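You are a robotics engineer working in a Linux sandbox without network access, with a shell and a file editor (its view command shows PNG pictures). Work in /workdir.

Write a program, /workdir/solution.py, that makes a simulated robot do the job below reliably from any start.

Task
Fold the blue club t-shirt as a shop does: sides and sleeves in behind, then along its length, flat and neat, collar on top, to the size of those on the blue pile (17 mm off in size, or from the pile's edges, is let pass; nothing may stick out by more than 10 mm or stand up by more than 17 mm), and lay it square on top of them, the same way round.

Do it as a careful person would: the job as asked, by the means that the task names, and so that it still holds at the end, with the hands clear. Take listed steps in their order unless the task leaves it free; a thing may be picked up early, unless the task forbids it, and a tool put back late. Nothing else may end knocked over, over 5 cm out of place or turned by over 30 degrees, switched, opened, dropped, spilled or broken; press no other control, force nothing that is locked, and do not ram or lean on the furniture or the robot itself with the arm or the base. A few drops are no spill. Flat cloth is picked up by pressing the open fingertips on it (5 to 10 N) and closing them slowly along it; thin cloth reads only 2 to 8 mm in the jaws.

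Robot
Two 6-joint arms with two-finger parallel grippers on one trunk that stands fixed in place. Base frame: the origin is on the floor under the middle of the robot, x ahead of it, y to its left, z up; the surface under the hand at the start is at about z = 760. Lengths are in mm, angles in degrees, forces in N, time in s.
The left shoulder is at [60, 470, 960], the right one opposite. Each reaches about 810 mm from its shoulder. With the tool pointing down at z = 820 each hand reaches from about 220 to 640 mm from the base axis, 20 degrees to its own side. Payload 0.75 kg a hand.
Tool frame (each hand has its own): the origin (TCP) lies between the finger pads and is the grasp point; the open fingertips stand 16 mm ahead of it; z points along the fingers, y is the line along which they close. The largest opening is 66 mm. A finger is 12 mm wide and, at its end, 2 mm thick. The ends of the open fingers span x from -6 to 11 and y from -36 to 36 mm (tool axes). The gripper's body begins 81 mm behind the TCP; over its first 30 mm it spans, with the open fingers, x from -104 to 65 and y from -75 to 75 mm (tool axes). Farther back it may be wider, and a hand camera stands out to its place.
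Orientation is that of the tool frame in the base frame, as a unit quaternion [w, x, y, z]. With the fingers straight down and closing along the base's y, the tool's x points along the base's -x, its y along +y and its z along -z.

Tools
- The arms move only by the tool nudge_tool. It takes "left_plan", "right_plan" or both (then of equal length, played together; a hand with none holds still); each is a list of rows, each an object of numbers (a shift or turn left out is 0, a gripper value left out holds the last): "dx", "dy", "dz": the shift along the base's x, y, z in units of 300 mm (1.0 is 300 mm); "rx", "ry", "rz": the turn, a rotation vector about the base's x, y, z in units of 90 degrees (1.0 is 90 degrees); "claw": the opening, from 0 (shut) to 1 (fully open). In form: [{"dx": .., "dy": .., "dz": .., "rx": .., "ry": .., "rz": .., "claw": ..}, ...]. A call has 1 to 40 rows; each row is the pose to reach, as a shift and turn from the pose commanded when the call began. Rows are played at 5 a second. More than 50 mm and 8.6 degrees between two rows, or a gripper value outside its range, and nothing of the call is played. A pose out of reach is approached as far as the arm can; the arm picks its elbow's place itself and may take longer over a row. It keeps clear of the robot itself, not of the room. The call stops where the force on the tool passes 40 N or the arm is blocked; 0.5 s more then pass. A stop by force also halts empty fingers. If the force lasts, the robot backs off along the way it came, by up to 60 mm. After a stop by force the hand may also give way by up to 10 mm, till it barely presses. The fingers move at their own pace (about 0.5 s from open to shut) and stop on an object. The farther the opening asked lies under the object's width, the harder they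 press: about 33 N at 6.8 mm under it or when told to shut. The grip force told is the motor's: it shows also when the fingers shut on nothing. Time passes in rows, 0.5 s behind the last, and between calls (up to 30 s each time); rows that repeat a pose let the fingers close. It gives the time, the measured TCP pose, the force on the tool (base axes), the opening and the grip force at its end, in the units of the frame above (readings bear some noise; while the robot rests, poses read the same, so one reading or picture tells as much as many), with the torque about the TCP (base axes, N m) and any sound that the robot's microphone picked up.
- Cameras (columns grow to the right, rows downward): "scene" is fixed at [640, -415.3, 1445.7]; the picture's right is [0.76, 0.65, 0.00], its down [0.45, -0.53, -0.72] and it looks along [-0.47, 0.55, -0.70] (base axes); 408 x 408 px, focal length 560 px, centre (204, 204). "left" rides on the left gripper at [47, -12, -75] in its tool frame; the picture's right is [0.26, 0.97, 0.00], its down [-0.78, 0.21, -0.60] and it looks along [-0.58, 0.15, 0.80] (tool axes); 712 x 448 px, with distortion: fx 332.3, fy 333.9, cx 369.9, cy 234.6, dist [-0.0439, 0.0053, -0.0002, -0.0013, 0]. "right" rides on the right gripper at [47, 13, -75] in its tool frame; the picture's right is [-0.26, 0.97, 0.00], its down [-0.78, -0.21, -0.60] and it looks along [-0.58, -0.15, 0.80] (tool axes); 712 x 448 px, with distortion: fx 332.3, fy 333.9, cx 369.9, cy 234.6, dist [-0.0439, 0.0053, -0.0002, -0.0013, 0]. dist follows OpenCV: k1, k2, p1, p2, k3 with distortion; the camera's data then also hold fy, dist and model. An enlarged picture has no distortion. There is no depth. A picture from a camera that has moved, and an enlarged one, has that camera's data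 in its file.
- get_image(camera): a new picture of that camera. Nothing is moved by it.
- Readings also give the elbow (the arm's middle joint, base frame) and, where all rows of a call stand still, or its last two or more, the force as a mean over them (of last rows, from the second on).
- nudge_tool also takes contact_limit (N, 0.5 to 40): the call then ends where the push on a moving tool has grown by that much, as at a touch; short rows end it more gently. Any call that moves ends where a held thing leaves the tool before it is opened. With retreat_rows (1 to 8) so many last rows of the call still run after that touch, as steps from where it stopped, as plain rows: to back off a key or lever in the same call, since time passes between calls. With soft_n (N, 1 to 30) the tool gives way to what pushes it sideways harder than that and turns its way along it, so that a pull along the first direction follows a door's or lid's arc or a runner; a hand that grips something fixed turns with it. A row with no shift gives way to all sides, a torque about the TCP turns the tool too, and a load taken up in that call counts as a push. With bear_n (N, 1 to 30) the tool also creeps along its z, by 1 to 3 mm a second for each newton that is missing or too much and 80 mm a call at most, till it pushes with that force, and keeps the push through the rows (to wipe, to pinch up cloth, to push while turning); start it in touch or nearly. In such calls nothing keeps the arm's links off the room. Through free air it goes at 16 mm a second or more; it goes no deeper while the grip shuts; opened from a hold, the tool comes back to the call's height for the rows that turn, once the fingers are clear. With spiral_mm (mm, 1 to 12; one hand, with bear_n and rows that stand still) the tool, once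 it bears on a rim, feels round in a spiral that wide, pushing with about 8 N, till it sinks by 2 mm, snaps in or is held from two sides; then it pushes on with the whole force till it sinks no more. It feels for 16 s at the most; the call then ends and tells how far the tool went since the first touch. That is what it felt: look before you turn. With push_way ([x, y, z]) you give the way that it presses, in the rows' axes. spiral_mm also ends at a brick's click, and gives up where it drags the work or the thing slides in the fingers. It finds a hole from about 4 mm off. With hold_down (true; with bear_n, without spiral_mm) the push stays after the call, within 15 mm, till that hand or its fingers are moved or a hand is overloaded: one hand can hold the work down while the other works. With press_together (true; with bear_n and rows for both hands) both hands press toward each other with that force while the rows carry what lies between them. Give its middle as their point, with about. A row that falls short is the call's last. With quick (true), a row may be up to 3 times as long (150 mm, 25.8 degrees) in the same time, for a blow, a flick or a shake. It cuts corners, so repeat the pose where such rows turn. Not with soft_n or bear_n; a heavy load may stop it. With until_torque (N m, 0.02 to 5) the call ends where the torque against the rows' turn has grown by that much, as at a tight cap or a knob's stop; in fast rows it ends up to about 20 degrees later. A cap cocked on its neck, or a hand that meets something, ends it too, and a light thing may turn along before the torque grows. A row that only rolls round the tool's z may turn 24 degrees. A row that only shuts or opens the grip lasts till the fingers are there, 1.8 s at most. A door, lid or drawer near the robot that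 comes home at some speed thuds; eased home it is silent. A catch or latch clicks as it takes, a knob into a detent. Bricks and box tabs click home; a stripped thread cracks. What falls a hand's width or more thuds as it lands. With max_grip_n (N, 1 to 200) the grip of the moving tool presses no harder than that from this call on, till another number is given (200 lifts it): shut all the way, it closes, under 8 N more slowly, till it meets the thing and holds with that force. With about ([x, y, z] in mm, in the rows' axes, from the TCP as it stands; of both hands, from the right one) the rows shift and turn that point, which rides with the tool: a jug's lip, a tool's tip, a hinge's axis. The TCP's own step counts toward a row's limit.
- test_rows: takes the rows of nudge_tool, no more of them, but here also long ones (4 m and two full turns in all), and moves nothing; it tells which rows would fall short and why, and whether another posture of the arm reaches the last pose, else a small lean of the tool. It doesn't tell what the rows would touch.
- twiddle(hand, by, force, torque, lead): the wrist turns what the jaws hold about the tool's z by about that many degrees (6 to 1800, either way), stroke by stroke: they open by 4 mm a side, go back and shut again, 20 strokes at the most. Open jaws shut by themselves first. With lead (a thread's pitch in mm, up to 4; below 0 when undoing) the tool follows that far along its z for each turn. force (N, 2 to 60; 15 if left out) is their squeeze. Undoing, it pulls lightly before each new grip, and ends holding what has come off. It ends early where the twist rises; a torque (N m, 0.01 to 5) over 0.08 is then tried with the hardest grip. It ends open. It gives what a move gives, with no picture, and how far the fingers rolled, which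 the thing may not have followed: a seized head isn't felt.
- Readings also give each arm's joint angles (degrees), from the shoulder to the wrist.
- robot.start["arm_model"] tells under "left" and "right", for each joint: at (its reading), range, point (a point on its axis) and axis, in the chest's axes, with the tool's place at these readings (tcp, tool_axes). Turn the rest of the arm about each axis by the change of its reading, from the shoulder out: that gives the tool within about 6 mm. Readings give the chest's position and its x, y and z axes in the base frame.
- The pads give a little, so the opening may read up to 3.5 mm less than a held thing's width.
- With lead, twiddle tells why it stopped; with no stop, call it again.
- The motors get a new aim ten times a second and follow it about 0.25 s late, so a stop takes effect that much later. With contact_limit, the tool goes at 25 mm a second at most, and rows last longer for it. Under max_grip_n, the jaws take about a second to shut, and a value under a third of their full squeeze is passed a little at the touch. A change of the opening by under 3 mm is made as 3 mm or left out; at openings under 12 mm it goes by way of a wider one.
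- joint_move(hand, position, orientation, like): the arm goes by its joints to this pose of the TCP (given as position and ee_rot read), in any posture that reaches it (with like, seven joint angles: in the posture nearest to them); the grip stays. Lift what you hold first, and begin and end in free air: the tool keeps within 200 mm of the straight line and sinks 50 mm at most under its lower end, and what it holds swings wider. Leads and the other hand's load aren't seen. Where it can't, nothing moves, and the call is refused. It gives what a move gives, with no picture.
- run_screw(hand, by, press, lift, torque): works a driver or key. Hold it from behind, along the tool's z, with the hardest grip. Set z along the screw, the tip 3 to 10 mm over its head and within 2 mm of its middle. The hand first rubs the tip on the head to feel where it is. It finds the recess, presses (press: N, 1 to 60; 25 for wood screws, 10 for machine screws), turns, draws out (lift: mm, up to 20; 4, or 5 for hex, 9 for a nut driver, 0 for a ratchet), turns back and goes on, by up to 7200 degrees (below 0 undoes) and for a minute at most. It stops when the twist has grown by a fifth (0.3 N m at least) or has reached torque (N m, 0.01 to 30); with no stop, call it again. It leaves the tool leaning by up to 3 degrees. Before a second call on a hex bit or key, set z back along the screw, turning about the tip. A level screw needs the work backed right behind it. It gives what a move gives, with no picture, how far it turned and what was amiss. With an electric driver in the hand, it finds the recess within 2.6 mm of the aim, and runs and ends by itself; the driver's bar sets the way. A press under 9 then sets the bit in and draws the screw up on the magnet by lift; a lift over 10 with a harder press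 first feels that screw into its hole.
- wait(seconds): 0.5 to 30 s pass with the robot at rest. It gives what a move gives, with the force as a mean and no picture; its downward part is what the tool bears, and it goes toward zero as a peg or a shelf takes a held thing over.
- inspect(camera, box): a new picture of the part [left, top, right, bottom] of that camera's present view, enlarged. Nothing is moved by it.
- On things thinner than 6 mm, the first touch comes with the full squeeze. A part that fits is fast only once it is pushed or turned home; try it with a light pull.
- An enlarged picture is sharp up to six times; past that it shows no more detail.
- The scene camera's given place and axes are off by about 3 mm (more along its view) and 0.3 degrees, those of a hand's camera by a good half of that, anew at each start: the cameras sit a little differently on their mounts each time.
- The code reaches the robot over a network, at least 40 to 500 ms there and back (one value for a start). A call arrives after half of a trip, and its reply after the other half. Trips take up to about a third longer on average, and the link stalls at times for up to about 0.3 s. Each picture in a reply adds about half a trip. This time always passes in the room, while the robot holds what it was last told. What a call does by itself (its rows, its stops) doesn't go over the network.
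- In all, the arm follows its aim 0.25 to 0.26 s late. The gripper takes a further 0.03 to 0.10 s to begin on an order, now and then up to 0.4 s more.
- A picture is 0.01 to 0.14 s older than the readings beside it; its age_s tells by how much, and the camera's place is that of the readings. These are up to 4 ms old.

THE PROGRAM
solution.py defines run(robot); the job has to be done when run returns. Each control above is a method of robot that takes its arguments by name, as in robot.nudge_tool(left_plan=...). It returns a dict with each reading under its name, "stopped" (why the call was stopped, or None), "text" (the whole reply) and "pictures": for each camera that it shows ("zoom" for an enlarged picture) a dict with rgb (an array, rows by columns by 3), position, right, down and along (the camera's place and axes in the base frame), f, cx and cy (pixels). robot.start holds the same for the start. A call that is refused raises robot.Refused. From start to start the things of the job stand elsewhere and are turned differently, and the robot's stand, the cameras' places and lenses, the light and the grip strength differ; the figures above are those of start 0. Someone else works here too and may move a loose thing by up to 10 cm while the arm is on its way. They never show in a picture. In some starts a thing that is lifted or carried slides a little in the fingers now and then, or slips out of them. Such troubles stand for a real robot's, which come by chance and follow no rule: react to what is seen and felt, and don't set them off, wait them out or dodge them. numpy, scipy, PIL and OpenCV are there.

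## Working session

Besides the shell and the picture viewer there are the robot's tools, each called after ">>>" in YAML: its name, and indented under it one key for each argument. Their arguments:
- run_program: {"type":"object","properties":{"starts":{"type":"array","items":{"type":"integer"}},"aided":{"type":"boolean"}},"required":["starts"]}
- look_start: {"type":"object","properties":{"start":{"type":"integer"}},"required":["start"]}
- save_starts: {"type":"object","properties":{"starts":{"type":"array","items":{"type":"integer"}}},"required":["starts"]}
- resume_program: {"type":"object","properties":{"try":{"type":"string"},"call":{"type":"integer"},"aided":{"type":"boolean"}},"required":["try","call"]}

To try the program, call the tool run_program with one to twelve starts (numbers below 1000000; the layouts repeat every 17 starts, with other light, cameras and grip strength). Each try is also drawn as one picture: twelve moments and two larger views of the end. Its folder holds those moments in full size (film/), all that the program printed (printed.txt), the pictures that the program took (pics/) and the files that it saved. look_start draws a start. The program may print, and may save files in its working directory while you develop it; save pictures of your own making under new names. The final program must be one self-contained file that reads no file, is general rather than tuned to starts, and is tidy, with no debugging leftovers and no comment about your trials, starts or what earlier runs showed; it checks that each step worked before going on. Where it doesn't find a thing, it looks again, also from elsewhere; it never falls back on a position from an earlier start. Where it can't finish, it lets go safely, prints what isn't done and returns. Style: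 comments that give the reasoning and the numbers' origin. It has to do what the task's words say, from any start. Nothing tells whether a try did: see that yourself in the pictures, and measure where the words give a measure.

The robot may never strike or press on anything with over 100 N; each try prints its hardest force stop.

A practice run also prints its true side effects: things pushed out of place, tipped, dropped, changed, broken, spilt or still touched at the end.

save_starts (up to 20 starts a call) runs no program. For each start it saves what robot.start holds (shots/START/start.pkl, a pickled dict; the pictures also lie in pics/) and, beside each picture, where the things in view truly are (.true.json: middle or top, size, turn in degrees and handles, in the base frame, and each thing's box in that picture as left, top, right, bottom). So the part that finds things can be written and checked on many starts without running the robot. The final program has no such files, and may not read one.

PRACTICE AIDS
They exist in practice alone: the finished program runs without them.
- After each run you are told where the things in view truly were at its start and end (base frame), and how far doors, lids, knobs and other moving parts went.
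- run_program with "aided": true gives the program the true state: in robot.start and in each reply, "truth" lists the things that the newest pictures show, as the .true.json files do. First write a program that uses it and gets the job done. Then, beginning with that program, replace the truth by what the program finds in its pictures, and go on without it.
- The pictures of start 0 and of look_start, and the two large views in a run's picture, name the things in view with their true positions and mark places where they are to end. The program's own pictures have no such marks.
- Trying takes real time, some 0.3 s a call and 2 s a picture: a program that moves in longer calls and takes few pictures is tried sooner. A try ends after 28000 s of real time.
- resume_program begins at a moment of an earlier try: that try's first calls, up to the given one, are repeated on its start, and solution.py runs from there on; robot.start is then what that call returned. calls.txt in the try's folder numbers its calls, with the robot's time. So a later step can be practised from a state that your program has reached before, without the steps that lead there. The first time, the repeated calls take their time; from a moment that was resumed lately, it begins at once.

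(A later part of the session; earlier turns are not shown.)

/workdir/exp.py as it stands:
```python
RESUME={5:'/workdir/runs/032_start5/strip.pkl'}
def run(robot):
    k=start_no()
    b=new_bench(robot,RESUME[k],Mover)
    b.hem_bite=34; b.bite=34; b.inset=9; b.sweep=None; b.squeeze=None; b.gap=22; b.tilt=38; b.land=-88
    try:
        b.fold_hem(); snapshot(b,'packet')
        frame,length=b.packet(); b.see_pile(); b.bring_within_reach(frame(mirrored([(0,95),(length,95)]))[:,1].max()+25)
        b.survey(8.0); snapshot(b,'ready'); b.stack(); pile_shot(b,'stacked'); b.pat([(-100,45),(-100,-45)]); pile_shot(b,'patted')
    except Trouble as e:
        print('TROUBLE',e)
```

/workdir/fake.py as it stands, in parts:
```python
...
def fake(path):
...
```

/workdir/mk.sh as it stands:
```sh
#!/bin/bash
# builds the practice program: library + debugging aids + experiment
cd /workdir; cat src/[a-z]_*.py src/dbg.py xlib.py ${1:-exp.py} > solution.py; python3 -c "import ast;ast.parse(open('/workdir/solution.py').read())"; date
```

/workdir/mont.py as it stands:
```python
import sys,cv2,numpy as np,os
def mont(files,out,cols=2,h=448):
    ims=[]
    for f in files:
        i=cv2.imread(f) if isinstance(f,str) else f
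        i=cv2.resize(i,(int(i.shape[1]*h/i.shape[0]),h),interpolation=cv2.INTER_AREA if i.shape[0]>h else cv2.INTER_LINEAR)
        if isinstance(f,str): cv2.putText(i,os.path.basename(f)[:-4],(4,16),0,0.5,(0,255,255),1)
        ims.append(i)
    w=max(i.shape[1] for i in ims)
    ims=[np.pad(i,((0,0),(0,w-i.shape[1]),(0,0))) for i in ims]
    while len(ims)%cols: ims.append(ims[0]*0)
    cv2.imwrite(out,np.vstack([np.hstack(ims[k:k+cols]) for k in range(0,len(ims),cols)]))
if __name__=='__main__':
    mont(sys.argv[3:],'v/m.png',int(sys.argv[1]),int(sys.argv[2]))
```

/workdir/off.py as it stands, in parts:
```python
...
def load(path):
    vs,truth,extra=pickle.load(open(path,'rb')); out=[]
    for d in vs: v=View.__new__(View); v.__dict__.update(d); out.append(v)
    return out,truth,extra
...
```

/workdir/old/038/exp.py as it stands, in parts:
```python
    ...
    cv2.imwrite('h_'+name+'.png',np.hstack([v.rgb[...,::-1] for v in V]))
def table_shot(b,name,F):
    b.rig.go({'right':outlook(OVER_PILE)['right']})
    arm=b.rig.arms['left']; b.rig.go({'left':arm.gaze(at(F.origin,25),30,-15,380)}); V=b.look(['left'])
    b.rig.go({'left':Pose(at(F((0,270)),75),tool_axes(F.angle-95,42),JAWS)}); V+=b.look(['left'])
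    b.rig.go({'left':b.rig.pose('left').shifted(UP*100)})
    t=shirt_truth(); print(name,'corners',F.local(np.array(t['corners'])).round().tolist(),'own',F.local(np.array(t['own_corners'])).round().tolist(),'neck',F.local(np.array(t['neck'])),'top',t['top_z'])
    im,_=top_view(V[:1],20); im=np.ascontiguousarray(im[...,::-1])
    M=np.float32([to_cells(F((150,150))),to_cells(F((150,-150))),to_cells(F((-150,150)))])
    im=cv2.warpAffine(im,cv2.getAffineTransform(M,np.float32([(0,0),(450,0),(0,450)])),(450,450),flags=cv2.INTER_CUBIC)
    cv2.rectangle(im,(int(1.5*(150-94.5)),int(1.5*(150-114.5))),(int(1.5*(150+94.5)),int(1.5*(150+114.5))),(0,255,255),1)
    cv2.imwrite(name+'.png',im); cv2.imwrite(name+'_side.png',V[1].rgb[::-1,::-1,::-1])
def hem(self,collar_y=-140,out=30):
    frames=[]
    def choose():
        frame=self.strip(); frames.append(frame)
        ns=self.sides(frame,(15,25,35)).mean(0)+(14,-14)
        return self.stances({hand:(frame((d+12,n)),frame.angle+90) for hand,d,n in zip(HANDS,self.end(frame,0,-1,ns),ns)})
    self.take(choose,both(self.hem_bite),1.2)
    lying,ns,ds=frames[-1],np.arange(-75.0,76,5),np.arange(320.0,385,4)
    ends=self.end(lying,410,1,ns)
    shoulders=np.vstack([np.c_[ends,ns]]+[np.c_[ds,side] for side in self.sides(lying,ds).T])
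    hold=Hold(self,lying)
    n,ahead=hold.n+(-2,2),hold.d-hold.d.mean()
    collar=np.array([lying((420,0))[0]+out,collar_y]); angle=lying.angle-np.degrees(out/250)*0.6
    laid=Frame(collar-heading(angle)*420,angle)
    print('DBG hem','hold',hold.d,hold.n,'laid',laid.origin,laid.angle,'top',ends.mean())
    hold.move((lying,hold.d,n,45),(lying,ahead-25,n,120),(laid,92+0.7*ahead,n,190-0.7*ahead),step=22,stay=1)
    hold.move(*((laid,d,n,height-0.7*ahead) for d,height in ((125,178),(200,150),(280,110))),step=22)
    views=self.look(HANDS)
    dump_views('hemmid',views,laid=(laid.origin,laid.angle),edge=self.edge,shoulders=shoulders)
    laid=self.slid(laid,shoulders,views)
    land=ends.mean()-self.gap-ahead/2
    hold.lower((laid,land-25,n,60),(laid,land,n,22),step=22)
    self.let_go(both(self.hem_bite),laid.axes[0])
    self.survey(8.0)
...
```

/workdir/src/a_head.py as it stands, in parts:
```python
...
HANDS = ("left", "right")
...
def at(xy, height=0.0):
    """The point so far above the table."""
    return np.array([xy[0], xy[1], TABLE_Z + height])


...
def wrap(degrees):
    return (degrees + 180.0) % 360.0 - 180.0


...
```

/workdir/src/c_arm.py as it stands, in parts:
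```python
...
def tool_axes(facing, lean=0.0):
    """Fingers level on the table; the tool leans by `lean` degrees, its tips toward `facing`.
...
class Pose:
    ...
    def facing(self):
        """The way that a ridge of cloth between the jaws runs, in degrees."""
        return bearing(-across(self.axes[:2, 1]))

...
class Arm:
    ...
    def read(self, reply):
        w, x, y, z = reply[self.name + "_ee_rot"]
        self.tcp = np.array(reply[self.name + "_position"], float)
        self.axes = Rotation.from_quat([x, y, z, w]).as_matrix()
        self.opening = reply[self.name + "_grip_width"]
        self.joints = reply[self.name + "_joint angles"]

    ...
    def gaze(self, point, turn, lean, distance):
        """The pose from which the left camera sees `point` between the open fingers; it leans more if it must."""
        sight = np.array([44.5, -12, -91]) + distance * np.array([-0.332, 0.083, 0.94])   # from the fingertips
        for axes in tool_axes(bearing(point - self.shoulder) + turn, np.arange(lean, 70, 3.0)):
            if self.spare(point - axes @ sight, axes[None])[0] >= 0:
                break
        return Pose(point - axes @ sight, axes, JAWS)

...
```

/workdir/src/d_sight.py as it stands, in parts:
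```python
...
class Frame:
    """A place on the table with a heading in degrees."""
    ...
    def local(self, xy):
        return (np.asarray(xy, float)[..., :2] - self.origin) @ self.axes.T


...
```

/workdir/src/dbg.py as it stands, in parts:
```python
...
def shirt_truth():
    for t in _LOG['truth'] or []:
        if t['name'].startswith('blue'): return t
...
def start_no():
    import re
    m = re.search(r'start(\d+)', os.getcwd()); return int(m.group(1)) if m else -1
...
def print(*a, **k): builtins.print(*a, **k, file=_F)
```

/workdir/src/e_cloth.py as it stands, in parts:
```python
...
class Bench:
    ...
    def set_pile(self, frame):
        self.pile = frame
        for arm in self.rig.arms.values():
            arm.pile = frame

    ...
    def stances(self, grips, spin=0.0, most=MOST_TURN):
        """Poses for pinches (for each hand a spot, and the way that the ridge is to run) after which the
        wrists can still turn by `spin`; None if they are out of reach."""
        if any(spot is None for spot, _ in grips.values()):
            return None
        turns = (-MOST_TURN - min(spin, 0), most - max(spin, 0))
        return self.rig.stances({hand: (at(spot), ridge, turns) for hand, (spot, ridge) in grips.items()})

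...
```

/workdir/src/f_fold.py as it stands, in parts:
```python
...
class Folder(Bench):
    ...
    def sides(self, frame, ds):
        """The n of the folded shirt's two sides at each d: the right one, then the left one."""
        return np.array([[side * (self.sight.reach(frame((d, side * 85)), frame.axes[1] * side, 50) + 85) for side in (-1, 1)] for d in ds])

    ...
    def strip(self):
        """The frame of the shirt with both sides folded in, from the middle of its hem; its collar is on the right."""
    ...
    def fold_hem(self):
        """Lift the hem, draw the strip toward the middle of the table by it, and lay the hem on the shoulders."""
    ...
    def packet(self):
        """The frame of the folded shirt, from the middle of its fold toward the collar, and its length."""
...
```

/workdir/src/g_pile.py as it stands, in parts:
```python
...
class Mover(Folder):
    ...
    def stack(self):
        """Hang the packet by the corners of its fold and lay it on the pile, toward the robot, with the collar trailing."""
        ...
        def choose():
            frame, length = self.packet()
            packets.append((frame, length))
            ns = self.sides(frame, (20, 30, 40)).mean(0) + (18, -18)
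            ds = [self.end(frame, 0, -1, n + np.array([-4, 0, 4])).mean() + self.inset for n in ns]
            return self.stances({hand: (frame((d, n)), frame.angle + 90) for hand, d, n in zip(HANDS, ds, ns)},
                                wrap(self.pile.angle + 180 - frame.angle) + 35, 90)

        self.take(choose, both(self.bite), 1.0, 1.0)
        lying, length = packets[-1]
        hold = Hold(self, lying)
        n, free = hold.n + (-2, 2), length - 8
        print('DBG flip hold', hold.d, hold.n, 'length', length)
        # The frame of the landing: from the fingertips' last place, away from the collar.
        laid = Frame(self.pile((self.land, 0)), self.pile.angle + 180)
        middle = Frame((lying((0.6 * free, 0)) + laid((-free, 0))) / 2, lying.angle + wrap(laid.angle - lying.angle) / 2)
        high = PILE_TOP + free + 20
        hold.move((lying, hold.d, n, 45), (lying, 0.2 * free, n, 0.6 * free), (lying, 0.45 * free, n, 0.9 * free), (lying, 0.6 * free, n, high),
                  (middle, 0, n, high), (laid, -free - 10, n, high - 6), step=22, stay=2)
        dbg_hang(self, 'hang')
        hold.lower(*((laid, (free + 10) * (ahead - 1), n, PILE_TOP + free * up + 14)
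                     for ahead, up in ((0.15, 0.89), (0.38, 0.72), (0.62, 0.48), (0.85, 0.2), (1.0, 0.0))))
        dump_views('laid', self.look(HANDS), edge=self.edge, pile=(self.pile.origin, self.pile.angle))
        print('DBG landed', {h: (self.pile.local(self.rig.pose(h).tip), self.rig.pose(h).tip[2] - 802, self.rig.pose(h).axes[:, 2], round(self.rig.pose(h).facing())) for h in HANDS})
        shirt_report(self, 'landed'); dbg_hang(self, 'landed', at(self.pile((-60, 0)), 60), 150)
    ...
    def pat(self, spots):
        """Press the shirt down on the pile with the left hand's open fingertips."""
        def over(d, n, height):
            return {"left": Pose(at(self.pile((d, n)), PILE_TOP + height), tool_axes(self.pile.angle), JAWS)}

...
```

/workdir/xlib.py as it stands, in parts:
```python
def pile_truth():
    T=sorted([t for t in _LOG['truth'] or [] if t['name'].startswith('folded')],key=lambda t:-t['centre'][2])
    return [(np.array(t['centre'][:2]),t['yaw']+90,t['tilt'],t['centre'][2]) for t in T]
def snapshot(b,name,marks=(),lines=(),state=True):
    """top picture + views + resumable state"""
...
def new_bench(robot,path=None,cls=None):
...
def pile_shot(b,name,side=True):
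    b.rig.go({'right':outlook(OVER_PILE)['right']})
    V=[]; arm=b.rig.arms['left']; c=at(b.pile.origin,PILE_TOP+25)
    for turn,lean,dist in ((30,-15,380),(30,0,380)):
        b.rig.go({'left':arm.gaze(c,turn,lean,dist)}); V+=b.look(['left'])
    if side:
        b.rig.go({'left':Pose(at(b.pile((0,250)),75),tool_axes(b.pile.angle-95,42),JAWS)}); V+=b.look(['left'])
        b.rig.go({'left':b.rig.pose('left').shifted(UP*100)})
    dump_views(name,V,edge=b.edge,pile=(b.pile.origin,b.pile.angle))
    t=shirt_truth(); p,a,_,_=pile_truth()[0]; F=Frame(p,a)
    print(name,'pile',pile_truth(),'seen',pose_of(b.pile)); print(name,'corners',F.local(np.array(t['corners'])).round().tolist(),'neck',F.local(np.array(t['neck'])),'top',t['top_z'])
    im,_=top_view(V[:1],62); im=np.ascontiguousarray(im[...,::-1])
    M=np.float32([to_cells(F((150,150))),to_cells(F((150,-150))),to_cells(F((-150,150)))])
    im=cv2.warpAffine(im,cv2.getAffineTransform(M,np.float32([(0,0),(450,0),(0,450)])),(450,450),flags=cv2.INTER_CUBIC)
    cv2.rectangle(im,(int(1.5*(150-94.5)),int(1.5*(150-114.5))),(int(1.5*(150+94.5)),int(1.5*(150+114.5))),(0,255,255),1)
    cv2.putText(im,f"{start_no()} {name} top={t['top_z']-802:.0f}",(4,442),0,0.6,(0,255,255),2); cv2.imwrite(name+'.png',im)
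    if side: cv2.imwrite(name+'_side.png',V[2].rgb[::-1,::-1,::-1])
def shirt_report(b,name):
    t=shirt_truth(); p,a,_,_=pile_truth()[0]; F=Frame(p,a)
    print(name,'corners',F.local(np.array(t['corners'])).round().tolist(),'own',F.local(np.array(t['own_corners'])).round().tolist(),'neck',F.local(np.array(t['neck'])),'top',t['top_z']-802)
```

```bash
cd /workdir; R=runs/039_start5; python3 mont.py 4 450 $R/packet.png $R/z_hang.png $R/z_landed.png $R/z_stroked.png $R/stacked.png $R/stacked_side.png $R/patted.png $R/patted_side.png; grep -v '^   #' $R/log.txt | cut -c1-400
```

```text
DBG strip [379.1   1.7] 273 widths [163.  178.  182.5 182.5 190.  193.  183. ] hem [-4.  -0.5 -2.   1.   2.5] collar [404.  412.5 414.5 415.  414.5 416.5 420.5 425.  434.  423.5 414.5]
DBG pinch {'left': (array([ 2.8, -3.8,  5.3]), 3.5, -177, 16), 'right': (array([-0.7, -1.5,  3.9]), 3.0, 3, 8)}
DBG hem hold [13.9 14.9] [-64.9  68.9] laid [368.4 219.3] 272.82087844004343 top 418.0967741935484
DBG slid [  3. -12.] 3.0755348
DBG lowered {'left': (array([ 1.2,  0.7, -1.6]), 3.2, -177, 0), 'right': (array([-4.6, -4.3, -5. ]), 2.7, 3, 0)}
packet truth [[352.0, -204.0, 776.0], [422.0, -193.0, 770.0], [351.0, -94.0, 777.0], [356.0, -145.0, 769.0], [377.0, -202.0, 762.0]] top 804.0 open 0.27
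state packet after call 95
DBG packet [ 374.1 -103.2] -91 width [194.5 193.  191.5 193.  191.5 182.5] fold [-101.  -101.5 -108.  -100.  -106.5] collar [108.5 115.5 108.  106.5 103.5 100.  100.   99.5 101.  103.5 107.  112.  103. ]
DBG pile score 0.73
DBG pile [491.9 452.7   3.8] [(array([492., 453.]), 4.0, 0, 791.0), (array([504., 459.]), 1.0, 0, 770.0)]
DBG low True [477.8 584.  815.5] -0.39479370542993314
DBG low True [478.3 583.8 785.3] -0.21168110456139025
DBG low False [506.5 506.9 766.6] -0.14755783861725158
DBG low False [520.2 422.4 765.8] 0.25358433597656477
DBG low False [510.7 363.  765.5] 0.26835323117464854
DBG pushed 270.0 180.0 -43.199999999999996 [436.8 281.3 -39.4]
DBG pile score 0.74
DBG pile [443.2 281.  -40.2] [(array([443., 280.]), -40.0, 0, 791.0), (array([451., 282.]), -41.0, 0, 770.0)]
ready truth [[352.0, -204.0, 776.0], [422.0, -193.0, 770.0], [351.0, -94.0, 777.0], [356.0, -145.0, 769.0], [377.0, -202.0, 762.0]] top 804.0 open 0.27
state ready after call 118
DBG packet [ 374.2 -103.1] -91 width [193.  193.  191.5 193.  192.  182.5] fold [-100.5 -101.5 -108.   -98.5 -105. ] collar [109.  116.  108.  106.5 103.5 100.  100.   99.5 102.5 104.  106.5 112.5 103. ]
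DBG pinch {'left': (array([ 2.2, -5.1,  7.9]), 4.3, -1, 20), 'right': (array([2. , 6.4, 7.4]), 2.4, 124, 20)}
DBG flip hold [12.5  5.9] [-77.7  80.9] length 219.34615384615384
hang own [[577, 317, 803], [441, 140, 836], [517, 159, 839], [587, 254, 820], [581, 193, 785]] top 1025.0 w [2.2, 2.4]
DBG lowered {'left': (array([-2.2, -3.3, -1.7]), 2.2, -130, 0), 'right': (array([ -7.3, -15.5,  -4.5]), 2.4, -5, 0)}
DBG landed {'left': (array([-88.7,  75.7]), np.float64(11.303868185919782), array([-0., -0., -1.]), -125), 'right': (array([-81.5, -97.9]), np.float64(8.310328462505709), array([ 0.3,  0.8, -0.6]), 7)}
landed corners [[-95.0, -117.0], [105.0, -109.0], [71.0, 146.0], [-91.0, 92.0]] own [[65.0, 94.0], [27.0, -91.0], [70.0, -54.0], [95.0, 67.0]] neck [129.5  12.1] top 31.0
landed own [[553, 310, 780], [404, 193, 767], [462, 193, 813], [559, 270, 805], [550, 206, 789]] top 833.0 w [2.2, 2.4]
stroked own [[553, 310, 780], [405, 193, 767], [462, 192, 813], [559, 270, 805], [549, 207, 786]] top 834.0 w [30.0, 29.4]
stacked pile [(array([443., 280.]), -40.0, 0, 791.0), (array([451., 282.]), -41.0, 0, 770.0)] seen [443.2 281.  -40.2]
stacked corners [[-87.0, -120.0], [105.0, -109.0], [73.0, 145.0], [-96.0, 86.0]] neck [128.1  12.2] top 834.0
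DBG pat [-104.6   43. ] 14.639775328828364
DBG pat [-104.7  -46. ] 11.72999312570198
patted pile [(array([443., 280.]), -40.0, 0, 791.0), (array([451., 282.]), -41.0, 0, 770.0)] seen [443.2 281.  -40.2]
patted corners [[-87.0, -120.0], [105.0, -109.0], [73.0, 145.0], [-96.0, 86.0]] neck [128.1  12.2] top 834.0
```

View /workdir/v/m.png

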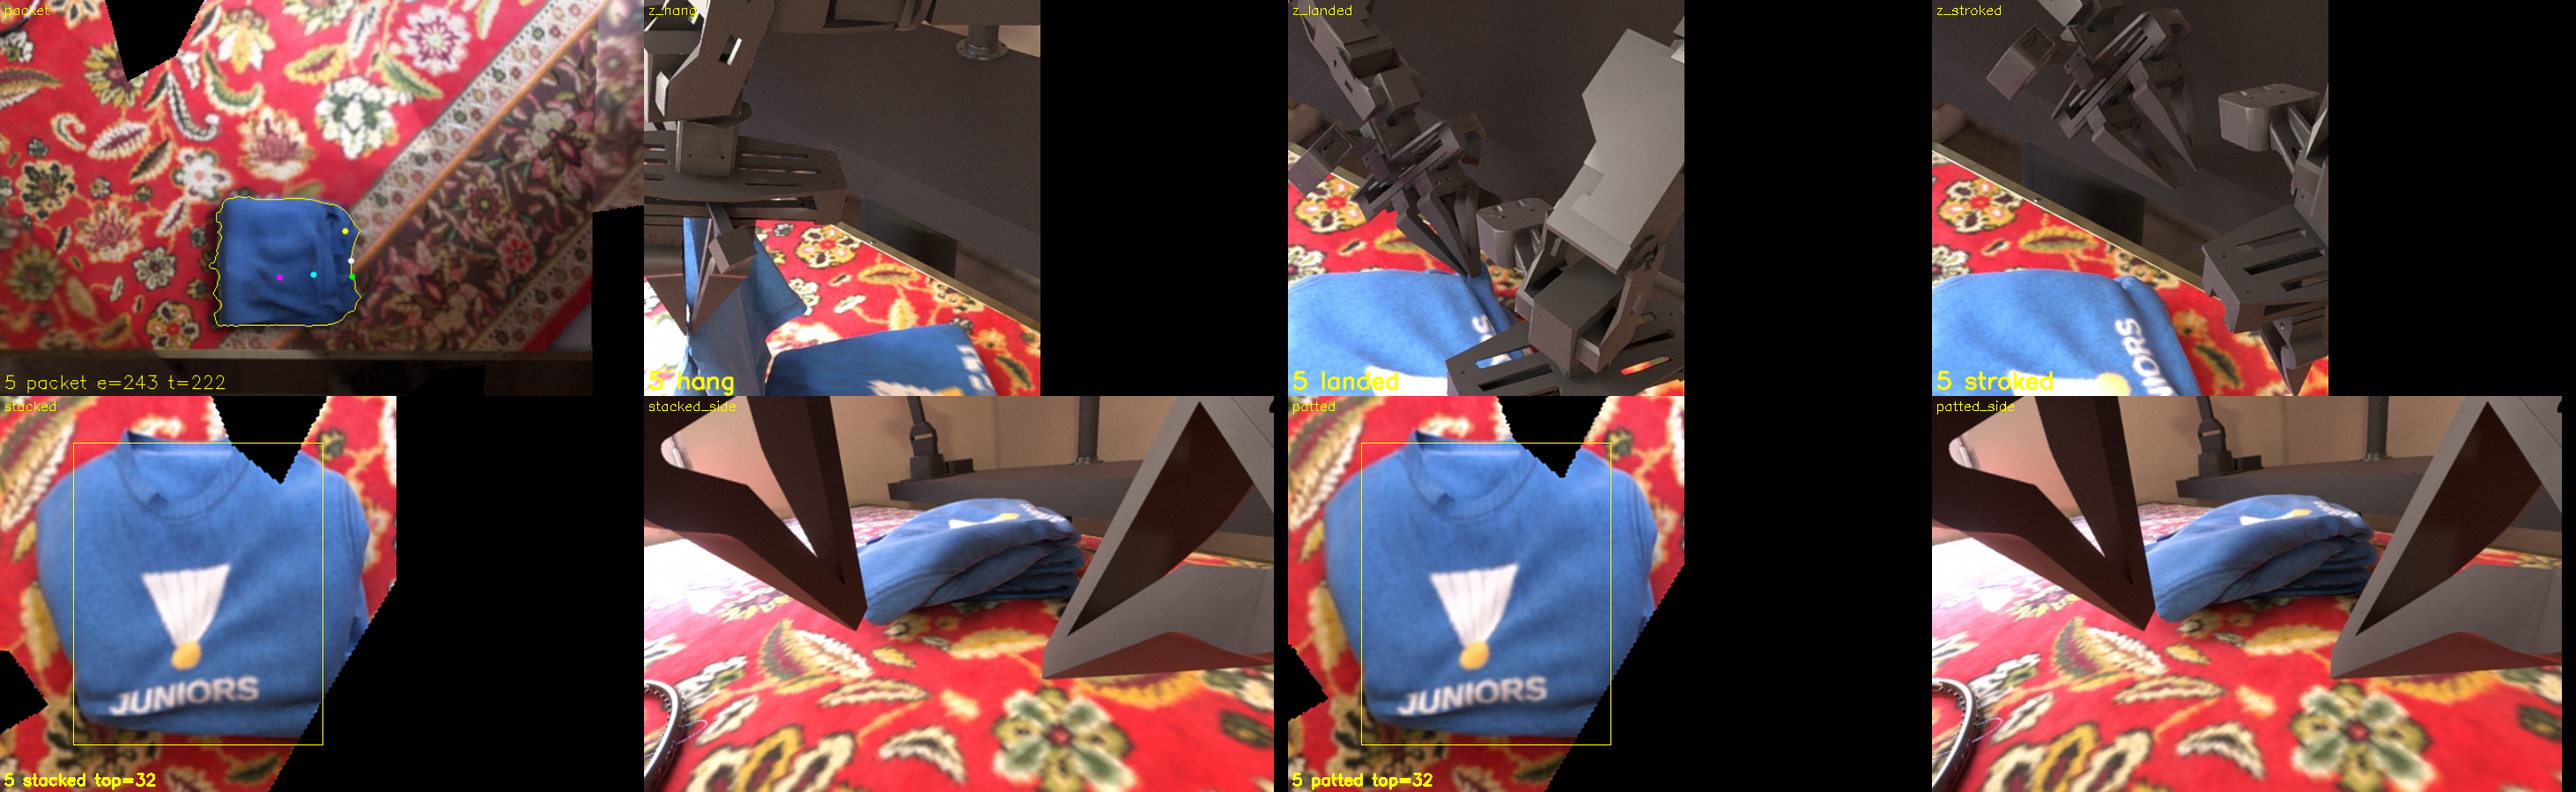

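```bash
cd /workdir
python3 - <<'E'
s=open('src/g_pile.py').read()
s=s.replace('''            ns = self.sides(frame, (20, 30, 40)).mean(0) + (18, -18)
''','''            ns = self.sides(frame, (25, 35, 45)).mean(0) + (self.side_in, -self.side_in)
''')
s=s.replace('''            return self.stances({hand: (frame((d, n)), frame.angle + 90) for hand, d, n in zip(HANDS, ds, ns)},
                                wrap(self.pile.angle + 180 - frame.angle) + 35, 90)''','''            return self.stances({hand: (frame((d, n)), frame.angle + 90 + slant) for hand, d, n, slant in zip(HANDS, ds, ns, self.slant)},
                                wrap(self.pile.angle + 180 - frame.angle) + 35, 90)''')
s=s.replace("n + np.array([-4, 0, 4])","n * np.array([0.5, 0.6, 0.7, 0.8])")
s=s.replace("PILE_TOP + free","self.top + free").replace("PILE_TOP + height","self.top + height").replace("- 802","- 760 - self.top")
open('src/g_pile.py','w').write(s)
e=open('old/exp_038.py').read()
i,j=e.index('def table_shot'),e.index('def hem(')
s=open('xlib.py').read()+e[i:j]
s=s.replace("t=shirt_truth(); p,a,_,_=pile_truth()[0]; F=Frame(p,a)\n    print(name,'corners',F.local(np.array(t['corners'])).round().tolist(),'own'","t=shirt_truth(); F=b.pile\n    print(name,'corners',F.local(np.array(t['corners'])).round().tolist(),'own'").replace("'top',t['top_z']-802)","'top',t['top_z']-760-b.top)")
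s=s.replace("arm.gaze(at(F.origin,25),30,-15,380)","arm.gaze(at(F.origin,25),20,-15,430)").replace("at(F((0,270)),75),tool_axes(F.angle-95,42)","at(F((-20,290)),70),tool_axes(F.angle-90,42)").replace("V[1].rgb[::-1,::-1,::-1])\n","cv2.resize(V[1].rgb[::-1,::-1,::-1][150:340,200:520],None,fx=2,fy=2,interpolation=cv2.INTER_CUBIC))\n")
open('xlib.py','w').write(s)
open('exp.py','w').write('''RESUME={5:'/workdir/runs/032_start5/strip.pkl'}
def setup(b):
    b.hem_bite=34; b.bite=54; b.inset=21; b.side_in=21; b.slant=(-45,45); b.sweep=None; b.squeeze=None; b.gap=18; b.land=-85; b.top=0
def run(robot):
    k=start_no()
    b=new_bench(robot,RESUME[k],Mover); setup(b)
    try:
        b.fold_hem(); snapshot(b,'packet')
        F=Frame((420,110),0); b.pile=F
        b.stack(); table_shot(b,'stacked',F); b.pat([(-100,55),(-100,-55)]); table_shot(b,'patted',F)
    except Trouble as e:
        print('TROUBLE',e)
''')
E
cat > t21.py <<'E'
exec(open('fake.py').read()); exec(open('exp.py').read())
for path,pile in (('runs/039_start5/packet.pkl',((420,110),0)),('runs/032_start15/packet.pkl',((470,150),0))):
    b=fake(path); shirt_report=lambda *a:None; setup(b)
    b.pile=Frame(*pile)
    try: b.stack(); b.pat([(-100,45),(-100,-45)])
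    except Trouble as e: print(e)
E
python3 t21.py 2>&1 | cut -c1-250 | grep -v 'n=[12] '; ./mk.sh
```

```text
DBG packet [ 374.2 -103.6] -92 width [194.5 193.  192.  194.  191.5 183. ] fold [-100.  -101.5 -107.  -100.  -104.5] collar [108.  114.5 106.5 105.5 102.5  98.   98.   99.  100.5 101.5 106.  110.  103. ]
   #96 t=3.5 real=0 n=14  l:[294.6, -15.1, 849.9] w=66.0 F=0 r:[454.4, -21.8, 851.1] w=66.0 F=0 spare {'left': 5.1, 'right': 0.4} gap 18 l f-41 l32 r f43 l3
DBG pinch {'left': (array([-0. ,  0.2,  1.1]), 3, -42, 32), 'right': (array([-0.2, -0.2,  1.2]), 3, 43, 4)}
DBG flip hold [21.7 21.3] [-77.2  76.8] length 218.6153846153846
   #101 t=15.6 real=0 n=36  l:[552.1, 188.4, 1000.4] w=3 F=0 r:[549.9, 21.8, 996.5] w=3 F=0 spare {'left': 0.5, 'right': 0.2} gap 14 l f-130 l8 r f-45 l41
   #102 t=20.3 real=0 n=20  l:[333.4, 187.3, 790.0] w=3 F=0 r:[339.8, 26.4, 788.7] w=3 F=0 spare {'left': 0.9, 'right': 0.1} gap 14 l f-130 l0 r f-44 l16
DBG lowered {'left': (array([0., 0., 0.]), 3, -130, 0), 'right': (array([-0.,  0.,  0.]), 3, -45, 16)}
DBG landed {'left': (array([-85. ,  79.2]), np.float64(14.0), array([-0., -0., -1.]), -130), 'right': (array([-85. , -78.8]), np.float64(14.008906254529393), array([-0.2,  0.2, -1. ]), -45)}
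   #104 t=24.5 real=0 n=13  l:[281.4, 187.3, 880.0] w=30.0 F=0 r:[287.8, 26.4, 878.7] w=30.0 F=0 spare {'left': 22.3, 'right': 7.2} gap 14 l f-130 l0 r f-44 l15
   #105 t=29.8 real=0 n=23  l:[322.5, 155.0, 786.0] w=66.0 F=0 spare {'left': 25.7} gap 999 l f0 l0
DBG pat [-100.   45.] 10.0
   #107 t=33.6 real=0 n=10  l:[322.5, 65.0, 786.0] w=66.0 F=0 spare {'left': 18.0} gap 999 l f0 l0
DBG pat [-100.  -45.] 10.0
DBG packet [427.4 -84.6] -92 width [192.  189.  191.5 184.  190.  172. ] fold [-104.  -106.5 -110.5 -111.5 -108.5] collar [113.5 120.5 125.  130.  120.5 118.  115.5 113.5 112.  111.5 111.  113.  115. ]
   #145 t=3.5 real=0 n=14  l:[349.2, 10.7, 849.4] w=66.0 F=0 r:[503.4, -1.5, 850.9] w=66.0 F=0 spare {'left': 2.6, 'right': 2.0} gap 14 l f-32 l36 r f47 l19
DBG pinch {'left': (array([-0.1,  0.1,  1.2]), 3, -32, 36), 'right': (array([-0.2, -0.2,  1.1]), 3, 48, 20)}
DBG flip hold [20.9 21.8] [-75.3  74.8] length 239.76923076923077
   #150 t=16.0 real=0 n=38  l:[616.0, 223.3, 1020.6] w=3 F=0 r:[613.5, 57.0, 1011.8] w=3 F=0 spare {'left': 0.2, 'right': 0.1} gap 14 l f-120 l21 r f-29 l69
   #151 t=21.1 real=0 n=22  l:[383.8, 225.2, 790.0] w=3 F=0 r:[390.3, 64.0, 786.2] w=3 F=0 spare {'left': 0.3, 'right': 0.2} gap 15 l f-120 l0 r f-60 l31
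DBG lowered {'left': (array([0.1, 0. , 0. ]), 3, -120, 0), 'right': (array([ 0., -0., -0.]), 3, -60, 32)}
DBG landed {'left': (array([-84.9,  77.4]), np.float64(14.0), array([-0., -0., -1.]), -120), 'right': (array([-85. , -76.8]), np.float64(13.956028622080225), array([-0.3,  0.5, -0.8]), -60)}
   #153 t=25.3 real=0 n=13  l:[331.8, 225.2, 880.0] w=30.0 F=0 r:[338.3, 64.0, 876.2] w=30.0 F=0 spare {'left': 23.2, 'right': 1.8} gap 38 l f-120 l0 r f-60 l32
   #154 t=30.400000000000002 real=0 n=22  l:[372.5, 195.0, 786.0] w=66.0 F=0 spare {'left': 26.5} gap 999 l f0 l0
DBG pat [-100.   45.] 10.0
   #156 t=34.2 real=0 n=10  l:[372.5, 105.0, 786.0] w=66.0 F=0 spare {'left': 18.0} gap 999 l f0 l0
DBG pat [-100.  -45.] 10.0
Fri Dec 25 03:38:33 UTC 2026
```

>>> resume_program:
  try: "032_start5"
  call: 77
  aided: true

```text
start 5: the program ran to its end; ended at 295 s after 54 calls; force stops 0; side effects: none; picture: runs/040_start5/film.png
truly, at the start (base frame, mm): blue club t-shirt middle [409.0, 146.0, 782.0], its own corners (two of the hem, then the upper outer ends) [[457.0, 174.0, 763.0], [406.0, 140.0, 762.0], [371.0, 204.0, 761.0], [464.0, 36.0, 762.0]], the middle of its top edge [367.0, 107.0, 762.0], 22% lying open; folded club t-shirt middle [492.0, 453.0, 791.0], turned -86.0 degrees; folded club t-shirt middle [504.0, 459.0, 770.0], turned -89.0 degrees
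truly, at the end (base frame, mm): blue club t-shirt middle [363.0, 119.0, 775.0], its own corners (two of the hem, then the upper outer ends) [[488.0, 184.0, 770.0], [399.0, 24.0, 772.0], [385.0, 129.0, 774.0], [434.0, 156.0, 787.0]], the middle of its top edge [478.0, 145.0, 762.0], 30% lying open; folded club t-shirt middle [492.0, 453.0, 791.0], turned -86.0 degrees
```

```bash
cd /workdir; R=runs/040_start5; python3 mont.py 4 450 $R/packet.png $R/z_hang.png $R/z_landed.png $R/z_stroked.png $R/stacked.png $R/stacked_side.png $R/patted.png $R/patted_side.png; grep -v '^   #' $R/log.txt | cut -c1-400
```

```text
DBG strip [379.1   1.7] 273 widths [163.  178.  182.5 182.5 190.  193.  183. ] hem [-4.  -0.5 -2.   1.   2.5] collar [404.  412.5 414.5 415.  414.5 416.5 420.5 425.  434.  423.5 414.5]
DBG pinch {'left': (array([ 3. , -2. ,  5.4]), 3.2, -177, 16), 'right': (array([ 0.8, -4.1,  4.2]), 2.7, 3, 8)}
DBG hem hold [12.2 17.6] [-64.6  70.3] laid [368.4 219.3] 272.82087844004343 top 418.0967741935484
DBG slid [  1.5 -15. ] 2.9878924
DBG lowered {'left': (array([ 1.3,  0.6, -3.4]), 3.0, -177, 0), 'right': (array([-5.3, -3.8, -4.4]), 2.7, 3, 0)}
packet truth [[355.0, -209.0, 775.0], [420.0, -198.0, 769.0], [349.0, -102.0, 775.0], [352.0, -145.0, 767.0], [371.0, -202.0, 762.0]] top 809.0 open 0.27
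state packet after call 95
DBG packet [ 369.2 -105.6] -92 width [192.  190.  191.5 194.5 190.  184. ] fold [ -96.5  -97.5 -114.  -101.  -103.5] collar [106.5 114.5 112.5 109.  108.5 102.   96.   97.   99.  101.  103.5 109.5 101.5]
DBG pinch {'left': (array([-7.1, -5.6,  3.7]), 3.2, -52, 28), 'right': (array([-7.7, 13. ,  5.8]), 8.9, 43, 0)}
DBG flip hold [25.5  8.8] [-81.8  66.6] length 217.0769230769231
hang own [[528, 184, 775], [527, 38, 825], [506, 131, 879], [541, 164, 838], [554, 145, 793]] top 998.0 w [3.0, 6.2]
DBG lowered {'left': (array([ 0.6, -2. ,  1.5]), 3.0, -141, 0), 'right': (array([ 5.1, -4.8, -1.9]), 6.5, -44, 16)}
DBG landed {'left': (array([-84.4,  81.8]), np.float64(15.478687192655798), array([-0., -0., -1.]), -141), 'right': (array([-80.2, -74.1]), np.float64(10.620592342309806), array([-0.2,  0.2, -1. ]), -45)}
landed corners [[-115.0, 84.0], [-120.0, -91.0], [64.0, -66.0], [21.0, 141.0]] own [[68.0, 76.0], [-15.0, -87.0], [-32.0, 12.0], [21.0, 48.0]] neck [67. 35.] top 46.0
landed own [[488, 186, 769], [404, 23, 772], [388, 122, 781], [441, 158, 782], [487, 145, 763]] top 806.0 w [3.0, 6.5]
stroked own [[488, 183, 768], [400, 24, 771], [387, 128, 777], [439, 156, 783], [484, 143, 762]] top 806.0 w [29.7, 30.5]
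stacked corners [[-146.0, 76.0], [-145.0, -84.0], [59.0, -67.0], [21.0, 140.0]] own [[68.0, 73.0], [-20.0, -86.0], [-33.0, 18.0], [19.0, 46.0]] neck [64. 33.] top 806.0
DBG pat [-101.1   60.8] 13.086004203406787
DBG pat [-101.8  -50.3] 7.375301018456867
patted corners [[-149.0, 84.0], [-147.0, -81.0], [56.0, -63.0], [19.0, 140.0]] own [[68.0, 74.0], [-21.0, -86.0], [-35.0, 19.0], [14.0, 46.0]] neck [58. 35.] top 805.0
```

View /workdir/v/m.png

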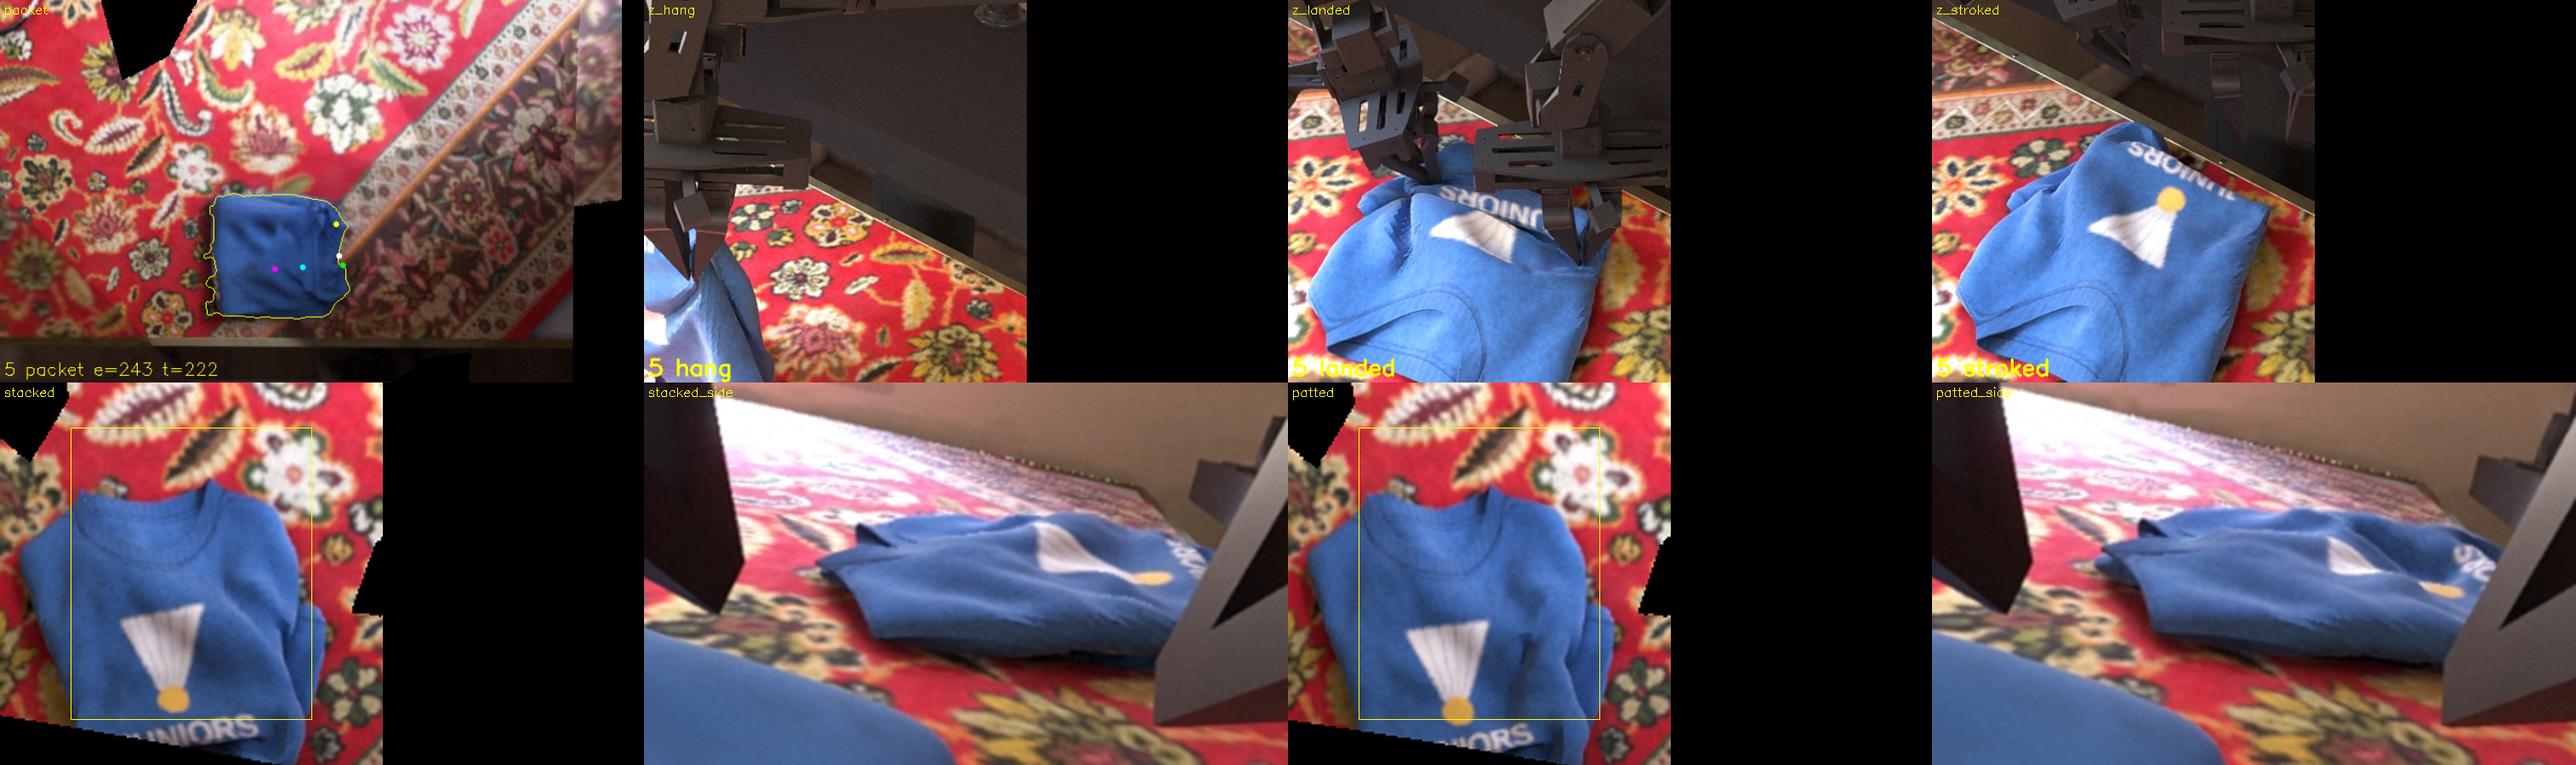

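```bash
cd /workdir && for r in 040 039 038; do grep -B6 -A1 'DBG pinch' runs/${r}_start5/log.txt | tail -8 | cut -c1-230; echo; done; python3 crop.py packet 040 0 270 -260 60 2.5 1 5; cp v/m.png v/a.png; ls runs/040_start5/pics | grep png | tr '\n' ' '
```

```text
DBG packet [ 369.2 -105.6] -92 width [192.  190.  191.5 194.5 190.  184. ] fold [ -96.5  -97.5 -114.  -101.  -103.5] collar [106.5 114.5 112.5 109.  108.5 102.   96.   97.   99.  101.  103.5 109.5 101.5]
   #96 t=230.4 real=5 n=14  l:[293.3, -14.6, 849.2] w=64.0 F=[-2.6, 9.2, 2.1] r:[443.2, -23.6, 846.7] w=64.0 F=[-11.7, -13.9, -0.1] 
   #99 t=233.0 real=3 n=2  l:[294.6, -21.3, 805.6] w=55.1 F=[0.6, -3.3, 2.9] r:[447.8, -23.5, 800.2] w=54.0 F=[-5.6, -6.8, 2.2] 
   #100 t=234.0 real=6 n=2  l:[292.1, -17.0, 789.4] w=55.1 F=[-2.4, 2.2, 2.4] r:[448.7, -21.3, 793.3] w=54.0 F=[-13.0, -15.6, 0.7] 
   #101 t=235.0 real=7 n=2  l:[292.5, -17.6, 776.3] w=54.8 F=[-6.5, 16.7, 12.6] r:[450.0, -18.0, 781.7] w=54.0 F=[-11.9, -14.2, 6.9] 
   #102 t=239.6 real=37 n=1  l:[286.2, -24.8, 775.0] w=3.2 F=[-3.2, 2.2, 5.7] r:[440.7, -7.8, 780.7] w=8.9 F=[8.5, 13.3, 6.6] 
DBG pinch {'left': (array([-7.1, -5.6,  3.7]), 3.2, -52, 28), 'right': (array([-7.7, 13. ,  5.8]), 8.9, 43, 0)}
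DBG flip hold [25.5  8.8] [-81.8  66.6] length 217.0769230769231

DBG packet [ 374.2 -103.1] -91 width [193.  193.  191.5 193.  192.  182.5] fold [-100.5 -101.5 -108.   -98.5 -105. ] collar [109.  116.  108.  106.5 103.5 100.  100.   99.5 102.5 104.  106.5 112.5 103. ]
   #119 t=270.9 real=8 n=14  l:[294.3, -0.8, 848.6] w=65.6 F=[-3.3, 12.0, 1.0] r:[454.9, -14.0, 840.0] w=63.7 F=[-15.6, -14.6, 0.5] 
   #122 t=275.0 real=12 n=2  l:[296.1, -6.3, 804.6] w=35.4 F=[-0.9, 2.5, 2.5] r:[455.0, -16.1, 792.4] w=35.9 F=[-3.5, -2.2, 1.4] 
   #123 t=276.5 real=20 n=2  l:[296.3, -4.8, 795.2] w=35.4 F=[-2.5, 7.1, 3.0] r:[454.6, -14.0, 786.5] w=32.9 F=[-14.6, -14.5, 2.1] 
   #124 t=277.5 real=11 n=2  l:[298.0, -8.7, 784.2] w=35.1 F=[-3.9, 13.5, 10.5] r:[456.4, -10.4, 779.5] w=33.8 F=[-13.5, -13.4, 11.8] 
   #125 t=281.2 real=58 n=1  l:[298.5, -12.6, 783.9] w=4.3 F=[-1.5, 1.0, 6.4] r:[457.7, -6.9, 777.6] w=2.4 F=[11.9, 8.9, 9.1] 
DBG pinch {'left': (array([ 2.2, -5.1,  7.9]), 4.3, -1, 20), 'right': (array([2. , 6.4, 7.4]), 2.4, 124, 20)}
DBG flip hold [12.5  5.9] [-77.7  80.9] length 219.34615384615384

DBG spots [-78.5  76.7] [np.float64(14.333333333333334), np.float64(17.333333333333332)]
   #96 t=226.9 real=3 n=15  l:[306.7, 40.7, 852.8] w=65.6 F=[-3.6, 10.3, 0.6] r:[455.2, 20.0, 833.5] w=64.5 F=[-13.8, -13.5, 1.2] 
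   #99 t=229.4 real=4 n=2  l:[308.9, 34.6, 807.1] w=39.7 F=[0.1, -1.6, 2.7] r:[454.0, 19.8, 786.4] w=40.5 F=[2.5, 2.5, 2.9] 
   #100 t=230.4 real=7 n=2  l:[305.1, 35.7, 794.7] w=39.7 F=[0.7, 0.9, 2.7] r:[456.6, 23.7, 779.4] w=40.5 F=[-15.0, -14.1, 3.6] 
   #101 t=231.4 real=9 n=2  l:[305.6, 35.5, 781.4] w=38.9 F=[-6.8, 13.1, 12.9] r:[458.2, 26.9, 774.1] w=40.8 F=[-7.3, -9.0, 11.3] 
   #102 t=232.4 real=12 n=1 {'max_grip_n': 200} l:[306.6, 32.6, 781.8] w=5.7 F=[-3.9, 7.2, 9.6] r:[456.4, 30.3, 773.9] w=5.1 F=[10.4, 6.6, 10.4] 
DBG pinch {'left': (array([-0.2, -3.2,  7.5]), 5.7, -2, 8), 'right': (array([-0.2,  6.6, 10.1]), 5.1, 113, 40)}
DBG hold [17.5 10.8] [-78.6  76.3] 223.30769230769232 215.30769230769232

100_right.png 102_left.png 103_right.png 112_left.png 113_right.png 120_left.png 121_right.png 123_left.png 124_right.png 132_scene.png 133_zoom.png 136_left.png 137_right.png 138_scene.png 139_zoom.png 142_scene.png 143_zoom.png 146_left.png 148_left.png 157_left.png 159_left.png 
```

View /workdir/v/a.png

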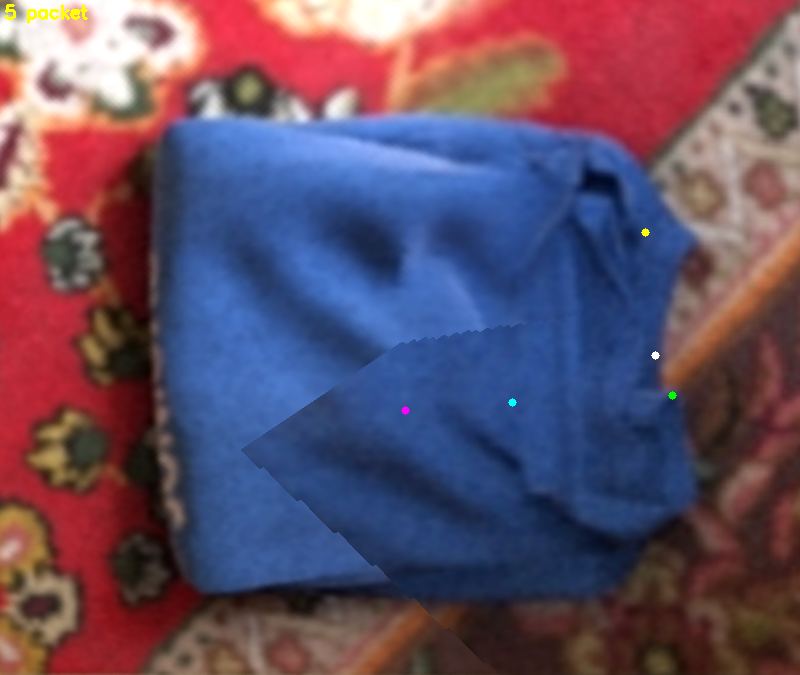

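```bash
cd /workdir && cat > t22.py <<'E'
exec(open('fake.py').read())
b=fake('runs/039_start5/packet.pkl'); b.set_pile(None)
for ap in (14,8):
  APART=ap
  for ang in (-90,-100):
    print('APART',ap,'angle',ang)
    for x in (380,400,420,440,460):
        row=[]
        for y in (20,0,-20,-40):
            F=Frame((x,y),ang)
            p=b.stances({h:(F((17,n)),ang+90) for h,n in zip(HANDS,(-77,77))},-55,90)
            row.append('none' if p is None else ' '.join('%4d/%2d'%(wrap(p[h].facing()-ang-90),np.degrees(np.arccos(min(1,-p[h].axes[2,2])))) for h in HANDS))
        print(x,' | '.join(row))
E
python3 t22.py; python3 -c "
import pickle,json
d=pickle.load(open('runs/039_start5/packet.pkl','rb')); print(d['model']['arm_model']['left']['range'])"
```

```text
APART 14 angle -90
380    0/12  120/31 |  -10/28    0/ 8 |    0/15    0/ 0 |    0/12    0/ 3
400  -20/36   25/15 |    0/31   10/12 |    0/27    0/ 8 |    0/15    0/ 0
420   -9/39   30/20 |    0/39    5/15 |    0/36    0/12 |    0/27    0/ 8
440    5/48   15/24 |   -5/48    0/23 |    0/39    5/15 |    0/36    0/12
460    0/51   15/28 |    0/51    5/27 |    0/43    5/19 |    0/39    0/15
APART 14 angle -100
380   -5/28   10/ 8 |    0/20    0/ 3 |    0/12    0/ 3 |    0/12    0/ 3
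400    0/31   15/12 |    0/27    0/ 8 |    0/20    0/ 3 |    0/12    0/ 3
420    0/39   20/15 |    0/39    0/15 |    0/27    0/ 8 |    0/20    0/ 3
440    0/48   10/23 |    0/44    5/19 |    0/39    0/15 |    0/27    0/ 8
460    0/51   15/27 |    0/51    5/27 |    0/44    5/19 |    0/39    0/15
APART 8 angle -90
380   -9/28   30/12 |    0/23    0/ 8 |    0/15    0/ 0 |    0/12    0/ 3
400  -20/36   15/15 |    0/31    0/12 |    0/23    0/ 8 |    0/15    0/ 0
420   10/39   10/20 |    0/36    5/15 |    0/31    0/12 |    0/23    0/ 8
440   10/48    5/27 |    0/43    0/23 |    0/36    5/15 |    0/31    0/12
460    0/51   15/28 |    0/48    5/27 |    0/39    5/19 |    0/36    0/15
APART 8 angle -100
380    0/23   10/ 8 |    0/20    0/ 3 |    0/12    0/ 3 |    0/ 8    0/ 8
400    0/31   15/12 |    0/23    0/ 8 |    0/20    0/ 3 |    0/12    0/ 3
420  -10/39   15/19 |    0/36    0/15 |    0/23    0/ 8 |    0/20    0/ 3
440    0/48    5/27 |    0/39    5/19 |    0/36    0/15 |    0/23    0/ 8
460    0/51   15/27 |    0/48    5/27 |    0/39    5/19 |    0/36    0/15
[[-175.0, 175.0], [-104.0, 70.0], [0.0, 0.0], [2.0, 178.0], [-175.0, 175.0], [-105.0, 126.0], [-175.0, 175.0]]
```

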